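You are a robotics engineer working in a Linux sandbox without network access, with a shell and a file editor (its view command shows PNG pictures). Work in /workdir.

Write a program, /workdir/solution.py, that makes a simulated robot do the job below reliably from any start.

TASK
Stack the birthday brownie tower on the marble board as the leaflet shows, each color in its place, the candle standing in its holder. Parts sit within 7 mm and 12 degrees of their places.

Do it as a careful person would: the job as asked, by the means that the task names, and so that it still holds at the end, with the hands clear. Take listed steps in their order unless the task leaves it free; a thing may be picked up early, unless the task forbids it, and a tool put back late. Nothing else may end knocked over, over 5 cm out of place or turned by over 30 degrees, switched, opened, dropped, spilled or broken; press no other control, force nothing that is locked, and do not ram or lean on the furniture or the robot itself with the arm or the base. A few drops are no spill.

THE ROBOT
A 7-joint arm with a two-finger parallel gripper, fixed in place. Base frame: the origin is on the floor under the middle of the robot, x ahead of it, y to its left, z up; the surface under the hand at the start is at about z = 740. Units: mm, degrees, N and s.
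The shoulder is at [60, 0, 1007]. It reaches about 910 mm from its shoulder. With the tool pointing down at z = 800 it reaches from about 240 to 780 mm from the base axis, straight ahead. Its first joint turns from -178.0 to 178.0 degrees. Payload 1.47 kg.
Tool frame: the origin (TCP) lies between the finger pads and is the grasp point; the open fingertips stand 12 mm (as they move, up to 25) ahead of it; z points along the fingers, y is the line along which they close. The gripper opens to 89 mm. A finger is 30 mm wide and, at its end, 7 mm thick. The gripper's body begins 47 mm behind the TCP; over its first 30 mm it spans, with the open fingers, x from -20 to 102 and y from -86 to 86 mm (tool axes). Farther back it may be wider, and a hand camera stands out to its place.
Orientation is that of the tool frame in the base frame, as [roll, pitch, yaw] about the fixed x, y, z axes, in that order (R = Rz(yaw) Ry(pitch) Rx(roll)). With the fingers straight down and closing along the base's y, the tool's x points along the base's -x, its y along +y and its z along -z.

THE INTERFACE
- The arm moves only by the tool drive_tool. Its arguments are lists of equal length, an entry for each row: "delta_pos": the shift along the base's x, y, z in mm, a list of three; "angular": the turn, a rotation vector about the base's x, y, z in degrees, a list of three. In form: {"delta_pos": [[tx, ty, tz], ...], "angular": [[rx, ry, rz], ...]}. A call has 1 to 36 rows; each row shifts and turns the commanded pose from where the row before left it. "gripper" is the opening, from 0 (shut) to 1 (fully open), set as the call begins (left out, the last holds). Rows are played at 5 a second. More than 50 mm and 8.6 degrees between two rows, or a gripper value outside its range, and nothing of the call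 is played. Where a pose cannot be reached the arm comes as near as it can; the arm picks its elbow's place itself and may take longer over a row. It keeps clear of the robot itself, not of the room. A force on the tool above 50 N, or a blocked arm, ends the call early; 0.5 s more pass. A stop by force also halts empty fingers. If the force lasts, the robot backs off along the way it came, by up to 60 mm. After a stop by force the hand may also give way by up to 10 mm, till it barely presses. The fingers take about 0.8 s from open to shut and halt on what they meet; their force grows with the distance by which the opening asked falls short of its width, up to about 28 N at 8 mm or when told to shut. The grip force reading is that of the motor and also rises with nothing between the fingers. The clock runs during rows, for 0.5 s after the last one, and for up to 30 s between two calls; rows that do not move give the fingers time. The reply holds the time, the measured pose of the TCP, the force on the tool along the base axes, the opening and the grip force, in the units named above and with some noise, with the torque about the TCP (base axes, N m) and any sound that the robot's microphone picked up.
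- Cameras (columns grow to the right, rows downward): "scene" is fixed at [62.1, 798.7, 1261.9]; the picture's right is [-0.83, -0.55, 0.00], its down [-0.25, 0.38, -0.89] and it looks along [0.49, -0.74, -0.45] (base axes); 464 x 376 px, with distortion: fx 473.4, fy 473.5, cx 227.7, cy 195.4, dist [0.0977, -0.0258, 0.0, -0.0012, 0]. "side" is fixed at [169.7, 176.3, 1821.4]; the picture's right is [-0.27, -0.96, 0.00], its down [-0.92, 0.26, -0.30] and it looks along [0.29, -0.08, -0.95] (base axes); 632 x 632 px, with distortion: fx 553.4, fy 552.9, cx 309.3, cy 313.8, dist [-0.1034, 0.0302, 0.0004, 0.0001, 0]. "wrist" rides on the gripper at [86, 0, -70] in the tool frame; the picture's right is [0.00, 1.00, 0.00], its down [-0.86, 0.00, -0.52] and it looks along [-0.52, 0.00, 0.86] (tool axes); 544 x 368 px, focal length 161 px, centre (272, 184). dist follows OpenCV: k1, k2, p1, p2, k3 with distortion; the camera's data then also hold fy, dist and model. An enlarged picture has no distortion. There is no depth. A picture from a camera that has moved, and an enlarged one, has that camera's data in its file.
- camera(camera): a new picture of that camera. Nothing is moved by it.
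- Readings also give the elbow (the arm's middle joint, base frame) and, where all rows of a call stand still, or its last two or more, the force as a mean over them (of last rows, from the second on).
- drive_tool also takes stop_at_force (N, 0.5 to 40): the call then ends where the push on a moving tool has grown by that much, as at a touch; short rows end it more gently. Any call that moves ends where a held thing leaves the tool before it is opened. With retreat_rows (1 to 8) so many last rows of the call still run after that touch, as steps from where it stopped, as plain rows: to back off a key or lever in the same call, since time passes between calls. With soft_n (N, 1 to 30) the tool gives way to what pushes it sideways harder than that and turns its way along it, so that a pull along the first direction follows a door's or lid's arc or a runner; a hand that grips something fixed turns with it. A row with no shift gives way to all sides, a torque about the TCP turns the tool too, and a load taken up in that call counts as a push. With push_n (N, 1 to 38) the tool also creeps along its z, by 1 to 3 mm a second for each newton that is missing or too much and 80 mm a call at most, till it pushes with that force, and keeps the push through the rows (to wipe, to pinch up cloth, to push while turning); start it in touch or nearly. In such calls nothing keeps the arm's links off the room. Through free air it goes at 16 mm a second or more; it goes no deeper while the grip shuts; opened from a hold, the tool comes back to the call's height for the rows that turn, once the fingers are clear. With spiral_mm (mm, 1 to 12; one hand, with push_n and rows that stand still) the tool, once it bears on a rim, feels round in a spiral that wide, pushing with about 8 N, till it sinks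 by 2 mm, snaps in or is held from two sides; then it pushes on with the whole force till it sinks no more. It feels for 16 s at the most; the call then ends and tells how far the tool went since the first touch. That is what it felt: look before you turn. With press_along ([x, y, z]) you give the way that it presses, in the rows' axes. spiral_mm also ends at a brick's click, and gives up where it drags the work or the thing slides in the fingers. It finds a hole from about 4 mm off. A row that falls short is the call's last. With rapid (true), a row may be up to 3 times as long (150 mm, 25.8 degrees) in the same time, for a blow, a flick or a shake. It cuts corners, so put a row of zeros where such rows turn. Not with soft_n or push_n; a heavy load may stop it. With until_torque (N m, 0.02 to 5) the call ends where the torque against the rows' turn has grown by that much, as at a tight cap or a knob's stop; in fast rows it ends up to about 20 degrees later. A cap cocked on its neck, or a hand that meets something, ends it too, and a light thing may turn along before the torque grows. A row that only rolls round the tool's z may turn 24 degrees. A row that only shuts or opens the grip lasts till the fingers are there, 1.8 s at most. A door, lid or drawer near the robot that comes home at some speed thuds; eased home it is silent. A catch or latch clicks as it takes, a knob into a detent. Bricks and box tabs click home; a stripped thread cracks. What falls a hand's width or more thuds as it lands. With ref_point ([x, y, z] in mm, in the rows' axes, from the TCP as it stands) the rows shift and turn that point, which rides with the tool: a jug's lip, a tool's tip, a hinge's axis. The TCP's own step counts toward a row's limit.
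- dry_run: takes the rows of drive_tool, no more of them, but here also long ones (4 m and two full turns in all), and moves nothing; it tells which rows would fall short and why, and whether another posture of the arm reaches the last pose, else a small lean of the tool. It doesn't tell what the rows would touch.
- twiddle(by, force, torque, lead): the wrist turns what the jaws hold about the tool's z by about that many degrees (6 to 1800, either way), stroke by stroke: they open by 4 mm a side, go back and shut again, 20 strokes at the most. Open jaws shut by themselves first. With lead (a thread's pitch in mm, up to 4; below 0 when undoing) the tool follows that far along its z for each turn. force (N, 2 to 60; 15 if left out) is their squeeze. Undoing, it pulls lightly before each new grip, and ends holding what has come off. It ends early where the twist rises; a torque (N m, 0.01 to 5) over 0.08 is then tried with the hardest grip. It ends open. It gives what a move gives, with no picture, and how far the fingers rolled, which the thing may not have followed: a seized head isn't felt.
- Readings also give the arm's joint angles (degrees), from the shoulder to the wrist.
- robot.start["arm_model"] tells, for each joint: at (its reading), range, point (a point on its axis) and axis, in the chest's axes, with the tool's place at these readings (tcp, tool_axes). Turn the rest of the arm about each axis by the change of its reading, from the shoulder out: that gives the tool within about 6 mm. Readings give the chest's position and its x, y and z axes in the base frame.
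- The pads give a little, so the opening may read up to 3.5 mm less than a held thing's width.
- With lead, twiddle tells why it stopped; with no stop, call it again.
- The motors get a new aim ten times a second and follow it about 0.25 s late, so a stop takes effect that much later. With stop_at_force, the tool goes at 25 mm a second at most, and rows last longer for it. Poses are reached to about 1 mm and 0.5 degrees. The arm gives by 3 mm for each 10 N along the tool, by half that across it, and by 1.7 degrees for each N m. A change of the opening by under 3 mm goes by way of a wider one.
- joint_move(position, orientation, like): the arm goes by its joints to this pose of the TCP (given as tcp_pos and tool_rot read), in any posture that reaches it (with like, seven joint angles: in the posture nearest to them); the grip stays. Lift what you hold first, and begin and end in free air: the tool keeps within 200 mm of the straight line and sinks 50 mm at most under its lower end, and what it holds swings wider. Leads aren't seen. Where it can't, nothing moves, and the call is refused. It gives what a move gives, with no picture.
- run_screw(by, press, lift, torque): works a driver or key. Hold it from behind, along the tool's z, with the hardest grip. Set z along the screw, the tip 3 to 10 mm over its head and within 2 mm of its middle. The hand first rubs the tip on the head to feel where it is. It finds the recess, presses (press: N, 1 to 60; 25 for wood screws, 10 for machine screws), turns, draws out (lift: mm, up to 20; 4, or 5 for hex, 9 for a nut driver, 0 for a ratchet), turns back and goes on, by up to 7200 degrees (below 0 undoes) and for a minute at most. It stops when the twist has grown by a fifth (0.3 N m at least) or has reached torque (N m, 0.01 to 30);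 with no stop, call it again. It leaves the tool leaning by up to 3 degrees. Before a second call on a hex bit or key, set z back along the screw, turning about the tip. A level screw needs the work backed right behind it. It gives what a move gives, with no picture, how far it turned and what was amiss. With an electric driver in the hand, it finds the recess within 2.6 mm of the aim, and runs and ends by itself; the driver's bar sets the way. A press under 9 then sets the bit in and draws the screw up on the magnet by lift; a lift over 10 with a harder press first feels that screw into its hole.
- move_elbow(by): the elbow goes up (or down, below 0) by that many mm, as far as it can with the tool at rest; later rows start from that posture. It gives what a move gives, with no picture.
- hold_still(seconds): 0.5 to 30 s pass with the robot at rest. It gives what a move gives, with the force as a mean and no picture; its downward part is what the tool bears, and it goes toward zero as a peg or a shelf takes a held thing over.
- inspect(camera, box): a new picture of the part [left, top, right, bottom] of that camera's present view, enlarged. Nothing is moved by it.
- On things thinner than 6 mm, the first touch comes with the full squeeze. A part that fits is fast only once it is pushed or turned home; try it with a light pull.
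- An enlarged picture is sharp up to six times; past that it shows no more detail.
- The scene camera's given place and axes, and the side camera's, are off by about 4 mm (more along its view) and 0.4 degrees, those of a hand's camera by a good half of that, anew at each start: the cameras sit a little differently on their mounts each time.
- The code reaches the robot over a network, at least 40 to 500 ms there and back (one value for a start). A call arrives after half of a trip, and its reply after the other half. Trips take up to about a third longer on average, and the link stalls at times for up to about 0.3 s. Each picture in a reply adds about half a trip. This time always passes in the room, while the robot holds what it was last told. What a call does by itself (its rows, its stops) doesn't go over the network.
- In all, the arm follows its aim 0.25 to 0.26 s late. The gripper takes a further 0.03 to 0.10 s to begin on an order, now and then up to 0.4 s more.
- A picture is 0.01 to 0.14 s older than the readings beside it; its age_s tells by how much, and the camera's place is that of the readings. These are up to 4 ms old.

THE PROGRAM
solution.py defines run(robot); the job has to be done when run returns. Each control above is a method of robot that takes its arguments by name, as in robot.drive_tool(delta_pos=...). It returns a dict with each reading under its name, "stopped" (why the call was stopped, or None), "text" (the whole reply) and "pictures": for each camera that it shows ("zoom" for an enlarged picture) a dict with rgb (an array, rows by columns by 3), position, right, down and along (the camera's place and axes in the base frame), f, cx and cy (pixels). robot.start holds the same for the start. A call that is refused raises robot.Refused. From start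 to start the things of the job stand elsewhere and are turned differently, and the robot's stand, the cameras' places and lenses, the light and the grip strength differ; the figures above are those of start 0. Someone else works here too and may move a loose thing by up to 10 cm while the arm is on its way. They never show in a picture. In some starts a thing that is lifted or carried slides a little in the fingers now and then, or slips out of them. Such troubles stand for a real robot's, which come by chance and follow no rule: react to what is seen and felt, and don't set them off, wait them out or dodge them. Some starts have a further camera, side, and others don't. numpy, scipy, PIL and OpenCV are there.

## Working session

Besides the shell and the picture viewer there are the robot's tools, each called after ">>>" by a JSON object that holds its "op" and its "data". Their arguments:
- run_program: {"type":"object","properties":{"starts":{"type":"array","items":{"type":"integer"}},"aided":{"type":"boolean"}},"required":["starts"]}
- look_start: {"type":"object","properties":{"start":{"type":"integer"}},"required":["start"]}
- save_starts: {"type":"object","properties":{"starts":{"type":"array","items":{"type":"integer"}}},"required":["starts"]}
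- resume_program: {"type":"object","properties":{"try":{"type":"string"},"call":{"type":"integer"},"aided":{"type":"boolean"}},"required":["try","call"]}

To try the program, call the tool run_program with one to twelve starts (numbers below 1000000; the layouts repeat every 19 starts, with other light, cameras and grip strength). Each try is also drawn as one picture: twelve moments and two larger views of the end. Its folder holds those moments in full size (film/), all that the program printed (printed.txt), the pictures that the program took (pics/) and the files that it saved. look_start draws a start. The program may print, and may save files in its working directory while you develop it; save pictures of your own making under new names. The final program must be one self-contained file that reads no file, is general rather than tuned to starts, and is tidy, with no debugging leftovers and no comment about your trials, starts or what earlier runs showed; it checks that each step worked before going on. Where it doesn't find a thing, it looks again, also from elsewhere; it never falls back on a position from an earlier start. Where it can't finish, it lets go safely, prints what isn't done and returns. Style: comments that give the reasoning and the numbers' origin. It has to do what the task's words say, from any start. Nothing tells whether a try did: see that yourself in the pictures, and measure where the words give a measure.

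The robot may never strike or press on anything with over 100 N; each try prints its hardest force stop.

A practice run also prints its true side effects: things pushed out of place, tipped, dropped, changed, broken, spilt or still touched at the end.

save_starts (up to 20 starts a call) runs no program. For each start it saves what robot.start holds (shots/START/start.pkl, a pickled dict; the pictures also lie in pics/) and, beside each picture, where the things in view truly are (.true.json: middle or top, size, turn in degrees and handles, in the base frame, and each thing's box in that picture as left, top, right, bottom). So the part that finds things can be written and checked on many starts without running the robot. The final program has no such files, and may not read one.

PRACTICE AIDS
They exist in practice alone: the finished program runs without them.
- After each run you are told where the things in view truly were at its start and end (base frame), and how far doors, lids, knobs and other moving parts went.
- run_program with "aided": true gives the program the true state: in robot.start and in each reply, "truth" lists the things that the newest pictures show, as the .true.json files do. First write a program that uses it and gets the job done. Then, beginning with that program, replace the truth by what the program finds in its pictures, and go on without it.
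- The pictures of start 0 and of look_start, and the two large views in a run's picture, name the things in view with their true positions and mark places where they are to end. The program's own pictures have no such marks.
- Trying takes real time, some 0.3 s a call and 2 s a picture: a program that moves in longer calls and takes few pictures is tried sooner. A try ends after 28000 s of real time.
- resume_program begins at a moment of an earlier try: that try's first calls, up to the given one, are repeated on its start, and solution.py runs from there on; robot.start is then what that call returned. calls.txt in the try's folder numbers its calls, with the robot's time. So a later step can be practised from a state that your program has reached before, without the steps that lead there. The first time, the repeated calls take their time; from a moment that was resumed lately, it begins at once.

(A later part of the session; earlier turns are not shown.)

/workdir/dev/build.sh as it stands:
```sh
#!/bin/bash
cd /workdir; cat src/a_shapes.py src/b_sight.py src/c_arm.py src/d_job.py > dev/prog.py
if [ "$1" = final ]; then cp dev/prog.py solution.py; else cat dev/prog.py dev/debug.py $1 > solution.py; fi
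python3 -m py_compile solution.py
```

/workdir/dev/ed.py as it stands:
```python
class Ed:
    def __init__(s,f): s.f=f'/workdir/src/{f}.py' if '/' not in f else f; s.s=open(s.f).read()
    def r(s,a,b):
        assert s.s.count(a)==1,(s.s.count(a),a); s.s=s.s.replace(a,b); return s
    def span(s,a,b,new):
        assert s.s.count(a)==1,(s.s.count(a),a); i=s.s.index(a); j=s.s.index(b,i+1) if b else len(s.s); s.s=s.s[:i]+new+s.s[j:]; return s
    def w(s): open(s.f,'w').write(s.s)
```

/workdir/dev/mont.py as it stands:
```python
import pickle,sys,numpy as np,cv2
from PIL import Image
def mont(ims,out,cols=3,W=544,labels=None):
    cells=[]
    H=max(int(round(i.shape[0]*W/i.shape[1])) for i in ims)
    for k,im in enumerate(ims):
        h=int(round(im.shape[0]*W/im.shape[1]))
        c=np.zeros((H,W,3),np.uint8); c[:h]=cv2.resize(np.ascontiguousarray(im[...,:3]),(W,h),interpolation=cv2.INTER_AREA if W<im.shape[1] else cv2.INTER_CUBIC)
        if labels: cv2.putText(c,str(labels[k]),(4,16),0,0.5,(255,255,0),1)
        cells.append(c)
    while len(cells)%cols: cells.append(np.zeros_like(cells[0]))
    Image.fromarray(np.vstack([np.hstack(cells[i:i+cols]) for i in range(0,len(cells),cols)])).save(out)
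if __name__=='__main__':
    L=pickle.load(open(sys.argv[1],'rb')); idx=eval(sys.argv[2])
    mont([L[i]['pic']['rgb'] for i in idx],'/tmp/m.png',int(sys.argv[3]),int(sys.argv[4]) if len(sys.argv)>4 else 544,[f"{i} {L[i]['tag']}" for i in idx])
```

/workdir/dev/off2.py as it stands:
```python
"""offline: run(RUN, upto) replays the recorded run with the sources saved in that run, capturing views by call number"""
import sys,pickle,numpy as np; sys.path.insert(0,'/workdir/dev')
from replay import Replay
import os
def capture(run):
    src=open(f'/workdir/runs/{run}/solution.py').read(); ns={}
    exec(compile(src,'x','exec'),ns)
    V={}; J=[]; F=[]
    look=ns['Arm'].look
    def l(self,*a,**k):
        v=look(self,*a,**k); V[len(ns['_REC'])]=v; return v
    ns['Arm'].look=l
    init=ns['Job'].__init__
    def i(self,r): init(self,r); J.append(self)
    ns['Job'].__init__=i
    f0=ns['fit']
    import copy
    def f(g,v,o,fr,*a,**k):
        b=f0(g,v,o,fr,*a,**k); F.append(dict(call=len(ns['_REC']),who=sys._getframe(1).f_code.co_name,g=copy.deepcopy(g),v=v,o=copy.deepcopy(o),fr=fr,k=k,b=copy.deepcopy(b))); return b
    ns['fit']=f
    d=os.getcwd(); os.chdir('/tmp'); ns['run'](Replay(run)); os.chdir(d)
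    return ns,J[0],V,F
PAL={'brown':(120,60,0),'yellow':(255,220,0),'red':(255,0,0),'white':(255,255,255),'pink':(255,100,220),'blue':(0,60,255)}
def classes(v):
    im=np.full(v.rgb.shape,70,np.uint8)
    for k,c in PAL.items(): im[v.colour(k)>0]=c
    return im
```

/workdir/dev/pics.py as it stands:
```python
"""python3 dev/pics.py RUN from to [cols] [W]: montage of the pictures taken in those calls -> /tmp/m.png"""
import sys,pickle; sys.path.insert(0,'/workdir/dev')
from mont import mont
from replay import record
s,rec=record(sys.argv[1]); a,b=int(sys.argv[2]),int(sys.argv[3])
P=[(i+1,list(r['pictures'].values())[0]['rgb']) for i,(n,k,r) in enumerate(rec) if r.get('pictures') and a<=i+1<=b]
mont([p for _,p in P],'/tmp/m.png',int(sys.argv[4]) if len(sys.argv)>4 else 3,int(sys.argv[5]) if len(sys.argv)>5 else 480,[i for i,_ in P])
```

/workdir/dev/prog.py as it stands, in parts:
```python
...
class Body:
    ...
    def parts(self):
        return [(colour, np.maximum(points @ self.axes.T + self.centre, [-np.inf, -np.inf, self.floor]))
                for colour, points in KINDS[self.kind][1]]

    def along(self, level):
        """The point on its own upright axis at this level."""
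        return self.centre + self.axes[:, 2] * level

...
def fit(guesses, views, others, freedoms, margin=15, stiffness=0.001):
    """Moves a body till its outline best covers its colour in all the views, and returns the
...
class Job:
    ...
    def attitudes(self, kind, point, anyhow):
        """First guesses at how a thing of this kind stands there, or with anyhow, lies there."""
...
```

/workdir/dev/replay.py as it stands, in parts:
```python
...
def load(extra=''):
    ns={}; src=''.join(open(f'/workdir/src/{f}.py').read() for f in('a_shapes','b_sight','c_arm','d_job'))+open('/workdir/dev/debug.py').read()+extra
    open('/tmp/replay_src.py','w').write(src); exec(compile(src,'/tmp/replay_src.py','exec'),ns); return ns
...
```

View /tmp/m.png

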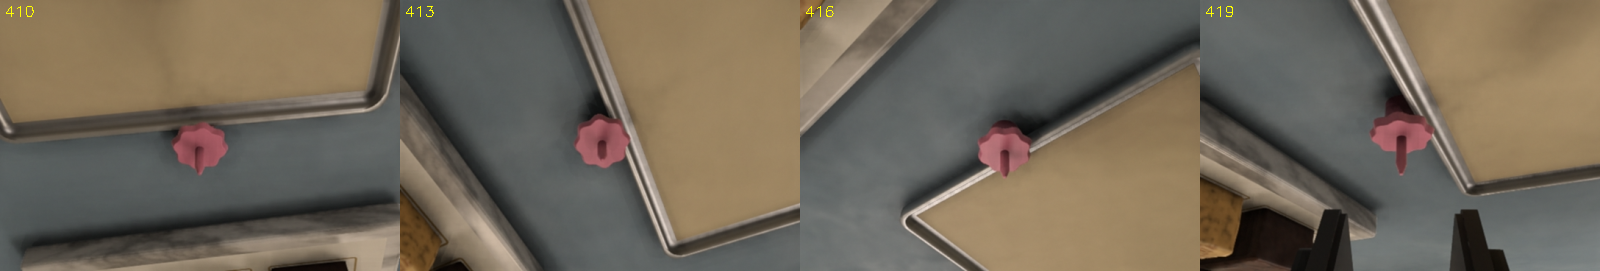

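```bash
cd /workdir && cat > /tmp/e.py <<'E'
import sys; sys.path.insert(0,'/workdir/dev')
from ed import Ed
e=Ed('d_job')
e.r('''        if found.match < 0.85 or found.lean > 10:
            found = fit(self.attitudes(body.kind, body.centre, True), views, self.things, freedoms, margin=45)
''','''        if found.match < 0.92 or found.lean > 10:
            fallen = fit(self.attitudes(body.kind, found.centre, True), views, self.things, freedoms, margin=45)
            if fallen.match > found.match + (0.01 if found.lean < 10 else -0.02):
                found = fallen
''')
e.r('''                # The holder is taken by its tube, just clear of the flange; the candle so high that the
                # fingers will stay clear of the holder. For a lying one the fingers go down to the floor.
''','''                # The holder is taken by its tube, just clear of the flange; the candle so high that the
                # fingers will stay clear of the holder. A fallen holder is taken by its flange, without
                # reaching down to a tray's rim; for a lying candle the fingers go down to the floor.
''')
e.r('''                    level, width = (1, 21) if body.kind == "holder" else (12, 7)
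                    depth, slant = body.along(level)[2] - min(points[:, 2].min() for _, points in body.parts()), 0
''','''                    level, depth, width, slant = (1, 7, 21, 0) if body.kind == "holder" else (12, 3.4, 7, 0)
''')
e.w()
E
python3 /tmp/e.py; cat > /tmp/ex.py <<'E'
import sys,numpy as np; sys.path.insert(0,'/workdir/dev')
from off2 import capture
from replay import load
import pickle
n=load(); fit=n['_fit']
for run in sys.argv[1:]:
    ns,job,V,F=capture(run); seen=set()
    J=n['Job'].__new__(n['Job']); J.table=job.table
    for f in F:
        if f['who']=='examine' and f['call'] not in seen and f['b'].match<.92:
            seen.add(f['call']); J.things=f['o']; b=f['b']; last=[x for x in F if x['call']==f['call'] and x['who']=='examine'][-1]['b']
            g=fit(J.attitudes(b.kind,b.centre,True),f['v'],f['o'],f['fr'],margin=45)
            print('>>',run[-3:],f['call'],b.kind,f'up m {b.match:.2f} lean {b.lean:.0f} | any m {g.match:.2f} lean {g.lean:.0f} | was {last.lean:.0f} {last.match:.2f}', 'TAKE' if g.match>b.match+(0.01 if b.lean<10 else -.02) else '')
            if len(seen)>7: break
E
python3 /tmp/ex.py 024_start149 024_start145 024_start136 023_start115 023_start117 022_start120 2>&1 | grep '>>\|Error'
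```

```text
>> 149 293 iced up m 0.91 lean 7 | any m 0.90 lean 2 | was 7 0.91 
>> 149 324 holder up m 0.87 lean 2 | any m 0.88 lean 169 | was 0 0.87 
>> 149 358 holder up m 0.86 lean 4 | any m 0.90 lean 179 | was 0 0.86 TAKE
>> 149 387 holder up m 0.86 lean 7 | any m 0.90 lean 180 | was 7 0.86 TAKE
>> 149 416 holder up m 0.87 lean 18 | any m 0.89 lean 179 | was 180 0.89 TAKE
>> 149 443 holder up m 0.87 lean 17 | any m 0.90 lean 179 | was 180 0.90 TAKE
>> 149 470 holder up m 0.86 lean 15 | any m 0.90 lean 179 | was 179 0.90 TAKE
>> 149 497 holder up m 0.86 lean 15 | any m 0.89 lean 180 | was 180 0.89 TAKE
>> 145 307 red up m 0.80 lean 10 | any m 0.95 lean 90 | was 90 0.95 TAKE
>> 145 428 candle up m 0.88 lean 0 | any m 0.84 lean 0 | was 0 0.90 
>> 145 458 candle up m 0.83 lean 1 | any m 0.81 lean 2 | was 0 0.83 
>> 145 487 candle up m 0.87 lean 1 | any m 0.82 lean 1 | was 0 0.87 
>> 136 145 blondie up m 0.76 lean 22 | any m 0.97 lean 92 | was 92 0.97 TAKE
>> 136 491 holder up m 0.90 lean 3 | any m 0.90 lean 1 | was 0 0.89 
>> 136 535 candle up m 0.89 lean 0 | any m 0.85 lean 0 | was 0 0.91 
>> 136 567 candle up m 0.88 lean 1 | any m 0.84 lean 1 | was 0 0.89 
>> 115 84 fudge up m 0.75 lean 20 | any m 0.97 lean 92 | was 92 0.97 TAKE
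>> 115 177 iced up m 0.85 lean 123 | any m 0.93 lean 177 | was 179 0.93 TAKE
>> 115 203 iced up m 0.92 lean 91 | any m 0.92 lean 91 | was 91 0.92 TAKE
>> 115 228 iced up m 0.91 lean 0 | any m 0.91 lean 0 | was 0 0.91 
>> 115 302 candle up m 0.89 lean 0 | any m 0.86 lean 0 | was 0 0.91 
>> 115 345 candle up m 0.88 lean 1 | any m 0.84 lean 1 | was 0 0.89 
>> 117 70 red up m 0.78 lean 21 | any m 0.95 lean 92 | was 91 0.95 TAKE
>> 117 149 red up m 0.73 lean 27 | any m 0.93 lean 93 | was 93 0.93 TAKE
>> 117 224 iced up m 0.84 lean 128 | any m 0.93 lean 178 | was 179 0.92 TAKE
>> 117 272 iced up m 0.91 lean 5 | any m 0.91 lean 3 | was 0 0.90 
>> 117 331 holder up m 0.81 lean 22 | any m 0.91 lean 115 | was 116 0.91 TAKE
>> 120 297 candle up m 0.83 lean 1 | any m 0.80 lean 0 | was 0 0.84 
>> 120 327 candle up m 0.87 lean 1 | any m 0.84 lean 1 | was 0 0.89 
```

```bash
cd /workdir && cat > /tmp/e.py <<'E'
import sys; sys.path.insert(0,'/workdir/dev')
from ed import Ed
e=Ed('d_job')
e.r('''        if found.match < 0.92 or found.lean > 10:
''','''        # From above, a holder on its head looks much like an upright one, but its flange is off the floor.
        seated = body.kind == "holder" and abs(found.centre[2] - found.floor) < 3
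        if found.match < (0.8 if seated else 0.92) or found.lean > 10:
''')
e.r('(0.01 if found.lean < 10 else -0.02)','(0.02 if found.lean < 10 else -0.02)')
e.w()
E
python3 /tmp/e.py; python3 dev/replay.py 022_start120 | tail -3; python3 dev/replay.py 024_start149 | tail -3; grep 'examine holder' /tmp/trace.txt | cut -c1-170; dev/build.sh
```

```text
The tower stands, with holder and candle.
calls 333 t 452 cpu 9
SystemExit: diverged at 47: hold_still

calls 48 t 78 cpu 3
```

>>> {"op": "run_program", "data": {"starts": [152,153,154,156,163,165], "aided": true}}

```text
start 152: the program ran to its end; ended at 518 s after 385 calls; force stops 0; side effects: none; picture: runs/025_start152/film.png
truly, at the start (base frame, mm): marble board middle [584.0, 3.0, 749.0], turned -91.0 degrees; fudge brownie middle [457.0, 292.0, 758.0], turned -101.0 degrees; blondie middle [648.0, -344.0, 758.0], turned -76.0 degrees; blondie middle [482.0, 436.0, 758.0], turned -98.0 degrees; blondie middle [557.0, -291.0, 758.0], turned -79.0 degrees; blondie middle [520.0, 208.0, 758.0], turned -103.0 degrees; fudge brownie middle [613.0, -202.0, 758.0], turned -73.0 degrees; fudge brownie middle [545.0, 351.0, 758.0], turned -98.0 degrees; fudge brownie middle [574.0, -362.0, 758.0], turned -76.0 degrees; fudge brownie middle [470.0, 364.0, 758.0], turned -96.0 degrees; red velvet square middle [591.0, -433.0, 758.0], turned -76.0 degrees; fudge brownie middle [532.0, 280.0, 758.0], turned -95.0 degrees; fudge brownie middle [630.0, -273.0, 758.0], turned -79.0 degrees; red velvet square middle [539.0, -220.0, 758.0], turned -76.0 degrees; iced square middle [445.0, 220.0, 758.0], turned -100.0 degrees; candle holder middle [788.0, -157.0, 762.0], turned -93.0 degrees
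truly, at the end (base frame, mm): marble board middle [584.0, 3.0, 749.0], turned -91.0 degrees; fudge brownie middle [644.0, -55.0, 772.0], turned -91.0 degrees; blondie middle [583.0, 59.0, 772.0], turned -1.0 degrees; blondie middle [583.0, -56.0, 772.0], turned -91.0 degrees; blondie middle [526.0, 3.0, 772.0], turned -91.0 degrees; blondie middle [640.0, 2.0, 772.0], turned -91.0 degrees; fudge brownie middle [585.0, 3.0, 772.0], turned -91.0 degrees; fudge brownie middle [530.0, 63.0, 772.0], turned 179.0 degrees; fudge brownie middle [554.0, -25.0, 800.0], turned -91.0 degrees; fudge brownie middle [615.0, 32.0, 800.0], turned -91.0 degrees; red velvet square middle [553.0, 33.0, 800.0], turned -1.0 degrees; fudge brownie middle [642.0, 61.0, 772.0], turned -91.0 degrees; fudge brownie middle [527.0, -57.0, 772.0], turned -91.0 degrees; red velvet square middle [611.0, -26.0, 800.0], turned -1.0 degrees; iced square middle [584.0, 3.0, 828.0], turned -91.0 degrees; candle holder middle [585.0, 4.0, 842.0], turned -150.0 degrees
The tower stands, with holder and candle.
off: 1.0 1.0 1.4 2.2 2.0 2.0 4.0 2.8 4.1 2.2 1.0 1.0 3.2 0.0 1.4
calls 384 t 518 cpu 12

start 153: the program ran to its end; ended at 705 s after 462 calls; force stops 0; side effects: none; picture: runs/025_start153/film.png
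truly, at the start (base frame, mm): marble board middle [587.0, -4.0, 749.0], turned -90.0 degrees; fudge brownie middle [502.0, 280.0, 758.0], turned -90.0 degrees; blondie middle [614.0, -373.0, 758.0], turned -96.0 degrees; blondie middle [498.0, 426.0, 758.0], turned -87.0 degrees; blondie middle [547.0, -292.0, 758.0], turned -99.0 degrees; blondie middle [579.0, 209.0, 758.0], turned -92.0 degrees; fudge brownie middle [631.0, -228.0, 758.0], turned -94.0 degrees; fudge brownie middle [576.0, 355.0, 758.0], turned -87.0 degrees; fudge brownie middle [539.0, -365.0, 758.0], turned -96.0 degrees; fudge brownie middle [500.0, 353.0, 758.0], turned -85.0 degrees; red velvet square middle [530.0, -437.0, 758.0], turned -96.0 degrees; fudge brownie middle [578.0, 282.0, 758.0], turned -84.0 degrees; fudge brownie middle [622.0, -301.0, 758.0], turned -100.0 degrees; red velvet square middle [555.0, -220.0, 758.0], turned -96.0 degrees; iced square middle [503.0, 207.0, 758.0], turned -89.0 degrees; candle holder middle [802.0, -156.0, 762.0], turned -64.0 degrees
truly, at the end (base frame, mm): marble board middle [587.0, -4.0, 749.0], turned -90.0 degrees; fudge brownie middle [531.0, 56.0, 772.0], turned -90.0 degrees; blondie middle [587.0, -63.0, 772.0], turned -91.0 degrees; blondie middle [588.0, 52.0, 772.0], turned -90.0 degrees; blondie middle [528.0, -4.0, 772.0], turned -91.0 degrees; blondie middle [643.0, -4.0, 772.0], turned -90.0 degrees; fudge brownie middle [589.0, -4.0, 772.0], turned -91.0 degrees; fudge brownie middle [530.0, -64.0, 772.0], turned -90.0 degrees; fudge brownie middle [617.0, 23.0, 800.0], turned -90.0 degrees; fudge brownie middle [561.0, -33.0, 800.0], turned 180.0 degrees; red velvet square middle [560.0, 26.0, 800.0], turned 179.0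 degrees; fudge brownie middle [646.0, 56.0, 772.0], turned -91.0 degrees; fudge brownie middle [645.0, -65.0, 772.0], turned -90.0 degrees; red velvet square middle [616.0, -34.0, 800.0], turned 180.0 degrees; iced square middle [586.0, -5.0, 828.0], turned -90.0 degrees; candle holder middle [586.0, -4.0, 842.0], turned -31.0 degrees
Looking again (Mishap): stopped in row 7: the held thing left the tool; the commanded pose is now the measured one
Looking again (Mishap): stopped in row 8: the held thing left the tool; the commanded pose is now the measured one
Looking again (Mishap): stopped in row 8: the held thing left the tool; the commanded pose is now the measured one
Looking again (Mishap): stopped in row 7: the held thing left the tool; the commanded pose is now the measured one
The tower stands, with holder and candle.
off: 2.0 1.0 2.0 1.4 2.0 3.6 4.1 3.2 3.0 2.1 1.6 2.5 2.1 1.4 1.0
calls 461 t 705 cpu 15

start 154: the program ran to its end; ended at 471 s after 339 calls; force stops 0; side effects: none; picture: runs/025_start154/film.png
truly, at the start (base frame, mm): marble board middle [653.0, 7.0, 749.0], turned -92.0 degrees; fudge brownie middle [572.0, 253.0, 758.0], turned -84.0 degrees; blondie middle [587.0, -363.0, 758.0], turned -78.0 degrees; blondie middle [555.0, 398.0, 758.0], turned -82.0 degrees; blondie middle [498.0, -308.0, 758.0], turned -80.0 degrees; blondie middle [656.0, 189.0, 758.0], turned -87.0 degrees; fudge brownie middle [557.0, -221.0, 758.0], turned -75.0 degrees; fudge brownie middle [639.0, 334.0, 758.0], turned -81.0 degrees; fudge brownie middle [513.0, -379.0, 758.0], turned -78.0 degrees; fudge brownie middle [563.0, 325.0, 758.0], turned -80.0 degrees; red velvet square middle [528.0, -451.0, 758.0], turned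 -77.0 degrees; fudge brownie middle [648.0, 262.0, 758.0], turned -78.0 degrees; fudge brownie middle [572.0, -292.0, 758.0], turned -81.0 degrees; red velvet square middle [482.0, -237.0, 758.0], turned -77.0 degrees; iced square middle [581.0, 180.0, 758.0], turned -83.0 degrees; candle holder middle [800.0, -154.0, 762.0], turned -101.0 degrees
truly, at the end (base frame, mm): marble board middle [653.0, 7.0, 749.0], turned -92.0 degrees; fudge brownie middle [710.0, 66.0, 772.0], turned -92.0 degrees; blondie middle [652.0, -53.0, 772.0], turned -2.0 degrees; blondie middle [595.0, 9.0, 772.0], turned -92.0 degrees; blondie middle [655.0, 63.0, 772.0], turned -2.0 degrees; blondie middle [707.0, 7.0, 772.0], turned -92.0 degrees; fudge brownie middle [708.0, -56.0, 772.0], turned -92.0 degrees; fudge brownie middle [599.0, 69.0, 772.0], turned -92.0 degrees; fudge brownie middle [625.0, -21.0, 800.0], turned -92.0 degrees; fudge brownie middle [595.0, -51.0, 772.0], turned -92.0 degrees; red velvet square middle [627.0, 40.0, 800.0], turned -92.0 degrees; fudge brownie middle [652.0, 7.0, 772.0], turned -92.0 degrees; fudge brownie middle [683.0, 35.0, 800.0], turned -92.0 degrees; red velvet square middle [680.0, -22.0, 800.0], turned -2.0 degrees; iced square middle [652.0, 6.0, 828.0], turned -92.0 degrees; candle holder middle [652.0, 6.0, 842.0], turned -134.0 degrees
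The tower stands, with holder and candle.
off: 1.0 3.6 1.0 1.0 3.2 4.5 4.0 3.2 3.2 0.7 0.7 1.6 3.8 1.4 1.4
calls 338 t 471 cpu 10

start 156: the program ran to its end; ended at 919 s after 493 calls; force stops 0; side effects: none; picture: runs/025_start156/film.png
truly, at the start (base frame, mm): marble board middle [607.0, 6.0, 749.0], turned -95.0 degrees; fudge brownie middle [524.0, 266.0, 758.0], turned -92.0 degrees; blondie middle [538.0, -351.0, 758.0], turned -84.0 degrees; blondie middle [525.0, 412.0, 758.0], turned -89.0 degrees; blondie middle [455.0, -285.0, 758.0], turned -87.0 degrees; blondie middle [600.0, 192.0, 758.0], turned -94.0 degrees; fudge brownie middle [524.0, -206.0, 758.0], turned -82.0 degrees; fudge brownie middle [600.0, 338.0, 758.0], turned -89.0 degrees; fudge brownie middle [462.0, -358.0, 758.0], turned -84.0 degrees; fudge brownie middle [524.0, 339.0, 758.0], turned -87.0 degrees; red velvet square middle [469.0, -431.0, 758.0], turned -84.0 degrees; fudge brownie middle [600.0, 265.0, 758.0], turned -86.0 degrees; fudge brownie middle [531.0, -278.0, 758.0], turned -87.0 degrees; red velvet square middle [448.0, -213.0, 758.0], turned -84.0 degrees; iced square middle [524.0, 193.0, 758.0], turned -90.0 degrees; candle holder middle [731.0, -206.0, 762.0], turned -95.0 degrees
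truly, at the end (base frame, mm): marble board middle [607.0, 6.0, 749.0], turned -95.0 degrees; fudge brownie middle [657.0, -60.0, 772.0], turned -96.0 degrees; blondie middle [550.0, 13.0, 772.0], turned -96.0 degrees; blondie middle [613.0, 62.0, 772.0], turned -6.0 degrees; blondie middle [601.0, -52.0, 772.0], turned -6.0 degrees; blondie middle [664.0, 1.0, 772.0], turned -96.0 degrees; fudge brownie middle [671.0, 59.0, 772.0], turned -96.0 degrees; fudge brownie middle [546.0, -48.0, 772.0], turned 174.0 degrees; fudge brownie middle [576.0, -20.0, 800.0], turned -96.0 degrees; fudge brownie middle [638.0, 32.0, 800.0], turned -96.0 degrees; red velvet square middle [582.0, 42.0, 800.0], turned -96.0 degrees; fudge brownie middle [607.0, 7.0, 772.0], turned -96.0 degrees; fudge brownie middle [553.0, 70.0, 772.0], turned -6.0 degrees; red velvet square middle [633.0, -25.0, 800.0], turned -6.0 degrees; iced square middle [606.0, 5.0, 828.0], turned -96.0 degrees; candle holder middle [607.0, 5.0, 842.0], turned -58.0 degrees
Looking again (Mishap): no room or reach to take the candle
Looking again (Mishap): no room or reach to take the blondie
Looking again (Mishap): no room or reach to take the blondie
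Looking again (Mishap): no room or reach to take the candle
Looking again (Mishap): the fingers closed to 37 mm on the blondie
The tower stands, with holder and candle.
off: 1.0 0.2 2.0 1.3 1.6 2.5 4.6 3.1 2.3 0.2 0.2 0.2 5.2 1.4 1.0
calls 492 t 918 cpu 18

start 163: the program ran to its end; ended at 516 s after 345 calls; force stops 0; side effects: none; picture: runs/025_start163/film.png
truly, at the start (base frame, mm): marble board middle [582.0, 2.0, 749.0], turned -83.0 degrees; fudge brownie middle [449.0, 282.0, 758.0], turned -108.0 degrees; blondie middle [547.0, -344.0, 758.0], turned -83.0 degrees; blondie middle [491.0, 422.0, 758.0], turned -105.0 degrees; blondie middle [463.0, -280.0, 758.0], turned -86.0 degrees; blondie middle [501.0, 191.0, 758.0], turned -110.0 degrees; fudge brownie middle [531.0, -199.0, 758.0], turned -81.0 degrees; fudge brownie middle [543.0, 330.0, 758.0], turned -105.0 degrees; fudge brownie middle [472.0, -353.0, 758.0], turned -83.0 degrees; fudge brownie middle [470.0, 352.0, 758.0], turned -103.0 degrees; red velvet square middle [480.0, -425.0, 758.0], turned -83.0 degrees; fudge brownie middle [522.0, 261.0, 758.0], turned -102.0 degrees; fudge brownie middle [539.0, -272.0, 758.0], turned -86.0 degrees; red velvet square middle [455.0, -208.0, 758.0], turned -83.0 degrees; iced square middle [429.0, 212.0, 758.0], turned -107.0 degrees; candle holder middle [770.0, -123.0, 762.0], turned -118.0 degrees
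truly, at the end (base frame, mm): marble board middle [582.0, 2.0, 749.0], turned -83.0 degrees; fudge brownie middle [646.0, -50.0, 772.0], turned -173.0 degrees; blondie middle [574.0, 59.0, 772.0], turned -173.0 degrees; blondie middle [589.0, -54.0, 772.0], turned -83.0 degrees; blondie middle [524.0, -5.0, 772.0], turned -84.0 degrees; blondie middle [637.0, 9.0, 772.0], turned -83.0 degrees; fudge brownie middle [582.0, 1.0, 772.0], turned -83.0 degrees; fudge brownie middle [533.0, -64.0, 772.0], turned -83.0 degrees; fudge brownie middle [608.0, 33.0, 800.0], turned -83.0 degrees; fudge brownie middle [557.0, -29.0, 800.0], turned -83.0 degrees; red velvet square middle [551.0, 30.0, 800.0], turned -83.0 degrees; fudge brownie middle [634.0, 66.0, 772.0], turned -83.0 degrees; fudge brownie middle [519.0, 55.0, 772.0], turned -83.0 degrees; red velvet square middle [614.0, -24.0, 800.0], turned -173.0 degrees; iced square middle [583.0, 1.0, 828.0], turned -173.0 degrees; candle holder middle [584.0, 2.0, 842.0], turned -152.0 degrees
The tower stands, with holder and candle.
off: 1.0 1.6 1.4 1.1 0.6 2.4 2.4 3.4 2.6 1.4 1.2 0.8 3.3 1.4 2.0
calls 344 t 516 cpu 12

start 165: the program ran to its end; ended at 876 s after 651 calls; force stops 0; side effects: bt square3 is still touched; picture: runs/025_start165/film.png
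truly, at the start (base frame, mm): marble board middle [629.0, 12.0, 749.0], turned -86.0 degrees; fudge brownie middle [574.0, 280.0, 758.0], turned -81.0 degrees; blondie middle [522.0, -342.0, 758.0], turned -91.0 degrees; blondie middle [547.0, 423.0, 758.0], turned -78.0 degrees; blondie middle [447.0, -267.0, 758.0], turned -93.0 degrees; blondie middle [662.0, 222.0, 758.0], turned -83.0 degrees; fudge brownie middle [525.0, -196.0, 758.0], turned -88.0 degrees; fudge brownie middle [635.0, 365.0, 758.0], turned -78.0 degrees; fudge brownie middle [446.0, -340.0, 758.0], turned -91.0 degrees; fudge brownie middle [561.0, 352.0, 758.0], turned -76.0 degrees; red velvet square middle [444.0, -413.0, 758.0], turned -91.0 degrees; fudge brownie middle [649.0, 294.0, 758.0], turned -75.0 degrees; fudge brownie middle [523.0, -269.0, 758.0], turned -94.0 degrees; red velvet square middle [449.0, -194.0, 758.0], turned -91.0 degrees; iced square middle [587.0, 208.0, 758.0], turned -80.0 degrees; candle holder middle [715.0, -157.0, 762.0], turned -56.0 degrees
truly, at the end (base frame, mm): marble board middle [629.0, 12.0, 749.0], turned -86.0 degrees; fudge brownie middle [650.0, -241.0, 754.0], turned -86.0 degrees; blondie middle [625.0, 70.0, 772.0], turned -176.0 degrees; blondie middle [570.0, 8.0, 772.0], turned -86.0 degrees; blondie middle [472.0, 208.0, 754.0], turned -86.0 degrees; blondie middle [686.0, 16.0, 772.0], turned -86.0 degrees; fudge brownie middle [630.0, 13.0, 772.0], turned -87.0 degrees; fudge brownie middle [635.0, 365.0, 758.0], turned -78.0 degrees; fudge brownie middle [446.0, -340.0, 758.0], turned -91.0 degrees; fudge brownie middle [561.0, 352.0, 758.0], turned -76.0 degrees; red velvet square middle [444.0, -413.0, 758.0], turned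 -91.0 degrees; fudge brownie middle [683.0, 77.0, 772.0], turned -86.0 degrees; fudge brownie middle [523.0, -269.0, 758.0], turned -94.0 degrees; red velvet square middle [449.0, -194.0, 758.0], turned -91.0 degrees; iced square middle [587.0, 208.0, 758.0], turned -80.0 degrees; candle holder middle [643.0, -46.0, 780.0], turned -126.0 degrees
Looking again (Mishap): no room or reach to take the candle
Looking again (Mishap): no room or reach to take the candle
Looking again (Mishap): no room or reach to take the candle
Looking again (Mishap): no room or reach to take the candle
Looking again (Mishap): no room or reach to take the candle
Looking again (Mishap): no room or reach to take the candle
Looking again (Mishap): the blondie is no longer where it was
Looking again (Mishap): the blondie met something above its place
Looking again (Mishap): the blondie met something above its place
Looking again (Mishap): the blondie met something above its place
Looking again (Mishap): the fudge met something above its place
Looking again (Mishap): a blondie square of the tower is out of place
)), 35, tilt)
  File "solution.py", line 1119, in placing
    return self.cheapest(options, 12)
           ~~~~~~~~~~~~~^^^^^^^^^^^^^
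  File "solution.py", line 702, in cheapest
    if way and self.arm.can_reach(way + [option.pose]):
               ~~~~~~~~~~~~~~~~~~^^^^^^^^^^^^^^^^^^^^^
  File "solution.py", line 528, in can_reach
    return not self.robot.dry_run(**self.rows(self.waypoints(targets, 150, 30)[:36])).get("would fall short")
               ~~~~~~~~~~~~~~~~~~^^^^^^^^^^^^^^^^^^^^^^^^^^^^^^^^^^^^^^^^^^^^^^^^^^^^
  File "solution.py", line 1377, in call
    if len(_REC) > _CAP: raise SystemExit('call cap')
                         ^^^^^^^^^^^^^^^^^^^^^^^^^^^^
SystemExit: call cap

calls 651 t 876 cpu 26
```

```bash
cd /workdir; for s in 165 156; do echo == $s; grep -v '    j \|fit refit\|fit search \(fudge\|blondie\|red\)\|  -> \|line_up\|lower\|let_go\|withdraw\|go_home\|dry' runs/025_start$s/trace.txt | cut -c1-165 | sed -n 8,62p; done
```

```text
== 165
[22 t=36]    fit search stand [664.7, 226.6, 751.5] yaw 93.1 lean 0.0 m 0.50 s 0.63 d [4.7, 0.6, 0.0] 
[22 t=36]    fit search stand [664.7, 226.6, 751.5] yaw 93.1 lean 0.0 m 0.50 s 0.63 d [4.7, 0.6, 0.0] 
[22 t=36]    fit search stand [416.4, -266.5, 751.5] yaw -3.4 lean 0.0 m 0.83 s 0.33 d [-27.6, 2.5, 0.0] 
[22 t=36]    fit search iced [586.8, 207.5, 758.5] yaw 9.5 lean 0.0 m 0.88 s 0.64 d [-1.2, -3.5, 0.0] err [-0.2, -0.5, 0.5] -0.5 tilt 0
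[26 t=47] fill 0
[26 t=47] fetch
[36 t=59]    fit measure_load fudge [624.3, 11.1, 811.9] yaw -176.3 lean 0.6 m 0.99 s 0.87 d [-1.6, -0.1, -1.5] err [-0.7, 0.1, -1.1] -0.3 tilt 0
[36 t=59]    fit board_stays board [627.5, 11.1, 749.5] yaw 3.8 lean 0.0 m 0.96 s 0.68 d [-1.7, -1.2, 0.0] err [-1.5, -0.9, 0.5] -0.2 tilt 0
[42 t=68] fill 1
[42 t=68] fetch
[42 t=68] examine blondie
[53 t=80]    fit examine blondie [740.2, -196.3, 760.8] yaw -1.1 lean 45.8 m 0.72 s 0.89 d [8.3, -6.7, 2.3] err [218.2, 145.7, 2.8] -0.1 tilt 0
[53 t=80]    fit examine blondie [738.6, -195.8, 756.9] yaw 84.1 lean 80.7 m 0.75 s 0.70 d [-1.6, 0.5, -3.8] err [216.6, 146.2, -1.1] -4.9 tilt 0
[63 t=93]    fit measure_load blondie [683.9, 14.9, 809.5] yaw -176.2 lean 0.3 m 0.99 s 0.88 d [-1.6, -0.1, -1.7] err [-0.1, -0.1, 0.5] -0.2 tilt 0
[63 t=93]    fit board_stays board [626.3, 11.9, 749.5] yaw 3.5 lean 0.0 m 0.96 s 0.64 d [-2.8, -0.4, 0.0] err [-2.7, -0.1, 0.5] -0.5 tilt 0
[69 t=102] fill 2
[69 t=102] fetch
[69 t=102] examine candle
[80 t=113]    fit examine candle [743.5, -202.3, 773.7] yaw 8.9 lean 4.5 m 0.87 s 1.21 d [-0.5, 0.7, 19.2] 
[80 t=113]    fit examine candle [743.2, -202.4, 773.4] yaw 0.8 lean 4.7 m 0.86 s 1.18 d [-0.2, -0.1, 18.9] 
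[80 t=113]    fit examine candle [745.1, -202.8, 774.3] yaw 10.5 lean 0.0 m 0.72 s 0.97 d [1.6, -0.5, 0.6] 
[90 t=128]    fit measure_load blondie [569.7, 6.9, 808.9] yaw -176.3 lean 0.7 m 0.99 s 0.87 d [-1.9, -0.1, -2.3] err [-0.3, -0.1, -0.1] -0.3 tilt 0
[90 t=128]    fit board_stays board [632.3, 11.8, 749.5] yaw 4.0 lean 0.0 m 0.92 s 0.31 d [3.1, -0.6, 0.0] err [3.3, -0.2, 0.5] -0.0 tilt 0
[96 t=136] fill 3
[96 t=136] fetch
[106 t=149]    fit measure_load blondie [626.2, 68.0, 812.6] yaw 93.9 lean 0.1 m 0.97 s 0.89 d [-0.0, 0.7, -1.4] err [0.2, -0.0, 0.6] -0.1 tilt 0
[106 t=149]    fit board_stays board [629.2, 8.7, 749.5] yaw 3.6 lean 0.0 m 0.88 s 0.24 d [0.0, -3.7, 0.0] err [0.2, -3.3, 0.5] -0.4 tilt 0
[111 t=157] fill 4
[111 t=157] fetch
[112 t=157] !! fetch no room or reach to take the candle
[112 t=157] !! fill no room or reach to take the candle
[116 t=165] survey
[122 t=173]    fit board_stays board [628.7, 13.7, 749.5] yaw 3.8 lean 0.0 m 0.94 s 0.71 d [-0.4, 1.3, 0.0] err [-0.3, 1.7, 0.5] -0.2 tilt 0
[122 t=173]    fit find_leaflet leaflet [944.1, 126.1, 829.1] yaw -6.3 lean 30.0 m 0.87 s 0.11 d [11.4, 26.1, 0.0] 
[122 t=173] check_tower
[124 t=177]    fit board_stays board [628.1, 12.8, 749.5] yaw 3.7 lean 0.0 m 0.93 s 0.74 d [-1.0, 0.5, 0.0] err [-0.9, 0.8, 0.5] -0.3 tilt 0
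[124 t=177] fill 4
[124 t=177] fetch
[124 t=177] !! fetch no room or reach to take the candle
[124 t=177] !! fill no room or reach to take the candle
[128 t=183] survey
[134 t=191]    fit board_stays board [628.8, 13.5, 749.5] yaw 3.8 lean 0.0 m 0.94 s 0.71 d [-0.4, 1.2, 0.0] err [-0.2, 1.5, 0.5] -0.2 tilt 0
[134 t=191]    fit find_leaflet leaflet [943.8, 124.9, 829.1] yaw -6.6 lean 30.0 m 0.87 s 0.11 d [11.1, 24.9, 0.0] 
[134 t=191] check_tower
[136 t=195]    fit board_stays board [628.5, 12.7, 749.5] yaw 3.8 lean 0.0 m 0.93 s 0.74 d [-0.7, 0.4, 0.0] err [-0.5, 0.7, 0.5] -0.2 tilt 0
[136 t=195] fill 4
[136 t=195] fetch
[136 t=195] !! fetch no room or reach to take the candle
[136 t=195] !! fill no room or reach to take the candle
[140 t=201] survey
[146 t=209]    fit board_stays board [628.9, 13.4, 749.5] yaw 3.9 lean 0.0 m 0.94 s 0.71 d [-0.3, 1.0, 0.0] err [-0.1, 1.4, 0.5] -0.1 tilt 0
[146 t=209]    fit find_leaflet leaflet [944.7, 125.6, 829.1] yaw -6.7 lean 30.0 m 0.87 s 0.11 d [12.0, 25.6, 0.0] 
[146 t=209] check_tower
[148 t=213]    fit board_stays board [628.7, 12.8, 749.5] yaw 3.8 lean 0.0 m 0.93 s 0.74 d [-0.4, 0.5, 0.0] err [-0.3, 0.8, 0.5] -0.2 tilt 0
[148 t=213] fill 4
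== 156
[22 t=47]    fit search stand [422.8, -285.4, 751.3] yaw -0.3 lean 0.0 m 0.72 s 0.38 d [-27.2, 1.6, 0.0] 
[22 t=47]    fit search iced [523.8, 194.1, 758.3] yaw -0.5 lean 0.0 m 0.87 s 0.63 d [-1.2, -1.9, 0.0] err [-0.2, 1.1, 0.3] -0.5 tilt 0
[26 t=60] fill 0
[26 t=60] fetch
[36 t=78]    fit measure_load fudge [605.1, 5.2, 808.2] yaw 174.2 lean 0.3 m 0.99 s 0.87 d [-1.0, 0.1, -1.5] err [-0.9, 0.2, -0.8] 0.2 tilt 0
[36 t=78]    fit board_stays board [609.4, 6.0, 749.3] yaw -6.3 lean 0.0 m 0.96 s 0.68 d [2.4, -0.3, 0.0] err [2.4, -0.0, 0.3] -1.3 tilt 0
[42 t=90] fill 1
[42 t=90] fetch
[42 t=90] examine candle
[53 t=106]    fit examine candle [726.6, -260.7, 773.7] yaw -8.8 lean 2.0 m 0.82 s 1.20 d [3.6, -0.7, 19.3] 
[53 t=106]    fit examine candle [726.1, -260.4, 773.6] yaw -11.1 lean 1.0 m 0.70 s 1.39 d [-0.5, 0.3, 19.3] 
[53 t=106]    fit examine candle [726.2, -260.7, 774.3] yaw -9.6 lean 0.0 m 0.66 s 0.96 d [-0.4, 0.0, 0.6] 
[63 t=124]    fit measure_load blondie [661.2, -0.3, 806.6] yaw 174.1 lean 0.9 m 0.98 s 0.78 d [-0.8, 0.1, -4.5] err [0.2, -0.3, 1.6] 0.1 tilt 1
[63 t=124]    fit board_stays board [605.2, 7.1, 749.3] yaw -5.9 lean 0.0 m 0.96 s 0.65 d [-1.9, 0.8, 0.0] err [-1.8, 1.1, 0.3] -0.9 tilt 0
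[69 t=136] fill 2
[69 t=136] fetch
[79 t=154]    fit measure_load blondie [547.3, 11.0, 808.5] yaw 174.2 lean 1.3 m 0.99 s 0.87 d [-1.4, 0.1, -2.7] err [-0.7, -0.0, -0.5] 0.2 tilt 0
[79 t=154]    fit board_stays board [609.7, 5.6, 749.3] yaw -5.3 lean 0.0 m 0.92 s 0.31 d [2.6, -0.7, 0.0] err [2.7, -0.4, 0.3] -0.3 tilt 0
[86 t=167] fill 3
[86 t=167] fetch
[96 t=185]    fit measure_load blondie [612.6, 59.3, 810.0] yaw -95.9 lean 1.0 m 0.97 s 0.86 d [-0.2, -1.5, -1.5] err [0.6, 0.3, 1.0] 0.1 tilt 0
[96 t=185]    fit board_stays board [606.2, 4.2, 749.3] yaw -6.0 lean 0.0 m 0.96 s 0.60 d [-0.9, -2.1, 0.0] err [-0.8, -1.8, 0.3] -1.0 tilt 0
[102 t=197] fill 4
[102 t=197] fetch
[105 t=206] !! fetch no room or reach to take the candle
[105 t=206] !! fill no room or reach to take the candle
[109 t=213] survey
[115 t=224]    fit board_stays board [607.0, 6.9, 749.3] yaw -5.9 lean 0.0 m 0.93 s 0.72 d [-0.1, 0.6, 0.0] err [-0.0, 0.9, 0.3] -0.9 tilt 0
[115 t=224]    fit find_leaflet leaflet [961.9, 136.9, 828.9] yaw -1.6 lean 30.0 m 0.85 s 0.09 d [51.3, 36.9, 0.0] 
[115 t=224]    fit search stand [422.9, -285.4, 751.3] yaw -0.6 lean 0.0 m 0.73 s 0.38 d [-27.1, 1.6, 0.0] 
[115 t=224] check_tower
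[117 t=229]    fit board_stays board [605.5, 6.6, 749.3] yaw -5.9 lean 0.0 m 0.92 s 0.74 d [-1.5, 0.3, 0.0] err [-1.5, 0.6, 0.3] -0.9 tilt 0
[117 t=229] fill 4
[117 t=229] fetch
[117 t=229] examine blondie
[128 t=244]    fit examine blondie [726.7, -250.1, 763.7] yaw 39.7 lean 51.7 m 0.71 s 0.82 d [3.4, -13.1, 5.4] err [62.7, -251.1, -8.3] -44.3 tilt 0
[128 t=244]    fit examine blondie [726.0, -253.8, 756.2] yaw 82.0 lean 93.0 m 0.77 s 0.68 d [-0.7, -3.7, -7.5] err [62.0, -254.8, -15.8] -2.0 tilt 0
[128 t=244] !! fetch no room or reach to take the blondie
[128 t=244] !! fill no room or reach to take the blondie
[132 t=254] survey
[138 t=265]    fit board_stays board [606.5, 6.8, 749.3] yaw -6.1 lean 0.0 m 0.93 s 0.72 d [-0.6, 0.5, 0.0] err [-0.5, 0.8, 0.3] -1.1 tilt 0
[138 t=265]    fit find_leaflet leaflet [961.0, 135.6, 828.9] yaw -1.6 lean 30.0 m 0.85 s 0.09 d [50.4, 35.6, 0.0] 
[138 t=265]    fit search stand [421.9, -285.3, 751.3] yaw -0.8 lean 0.0 m 0.71 s 0.39 d [-28.1, 1.7, 0.0] 
[138 t=265] check_tower
[140 t=270]    fit board_stays board [605.7, 6.3, 749.3] yaw -6.0 lean 0.0 m 0.92 s 0.74 d [-1.3, -0.0, 0.0] err [-1.3, 0.3, 0.3] -1.0 tilt 0
[140 t=270] fill 4
[140 t=270] fetch
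[140 t=270] examine blondie
[151 t=286]    fit examine blondie [726.6, -253.1, 759.8] yaw 71.7 lean 39.2 m 0.73 s 0.81 d [4.0, -14.7, 1.4] err [62.6, -254.1, -12.2] -12.3 tilt 0
[151 t=286]    fit examine blondie [726.2, -253.0, 754.0] yaw -173.9 lean 95.9 m 0.76 s 0.65 d [-0.4, 0.1, -5.8] err [62.2, -254.0, -18.0] 12.1 tilt 0
[151 t=286] !! fetch no room or reach to take the blondie
[151 t=286] !! fill no room or reach to take the blondie
[155 t=296] survey
[161 t=307]    fit board_stays board [607.3, 7.7, 749.3] yaw -5.8 lean 0.0 m 0.93 s 0.72 d [0.3, 1.4, 0.0] err [0.3, 1.7, 0.3] -0.8 tilt 0
[161 t=307]    fit find_leaflet leaflet [962.2, 136.8, 828.9] yaw -1.9 lean 30.0 m 0.84 s 0.09 d [51.6, 36.8, 0.0] 
```

```bash
cd /workdir && python3 dev/pics.py 025_start165 17 26 3 520
```

```text
(no output)
```

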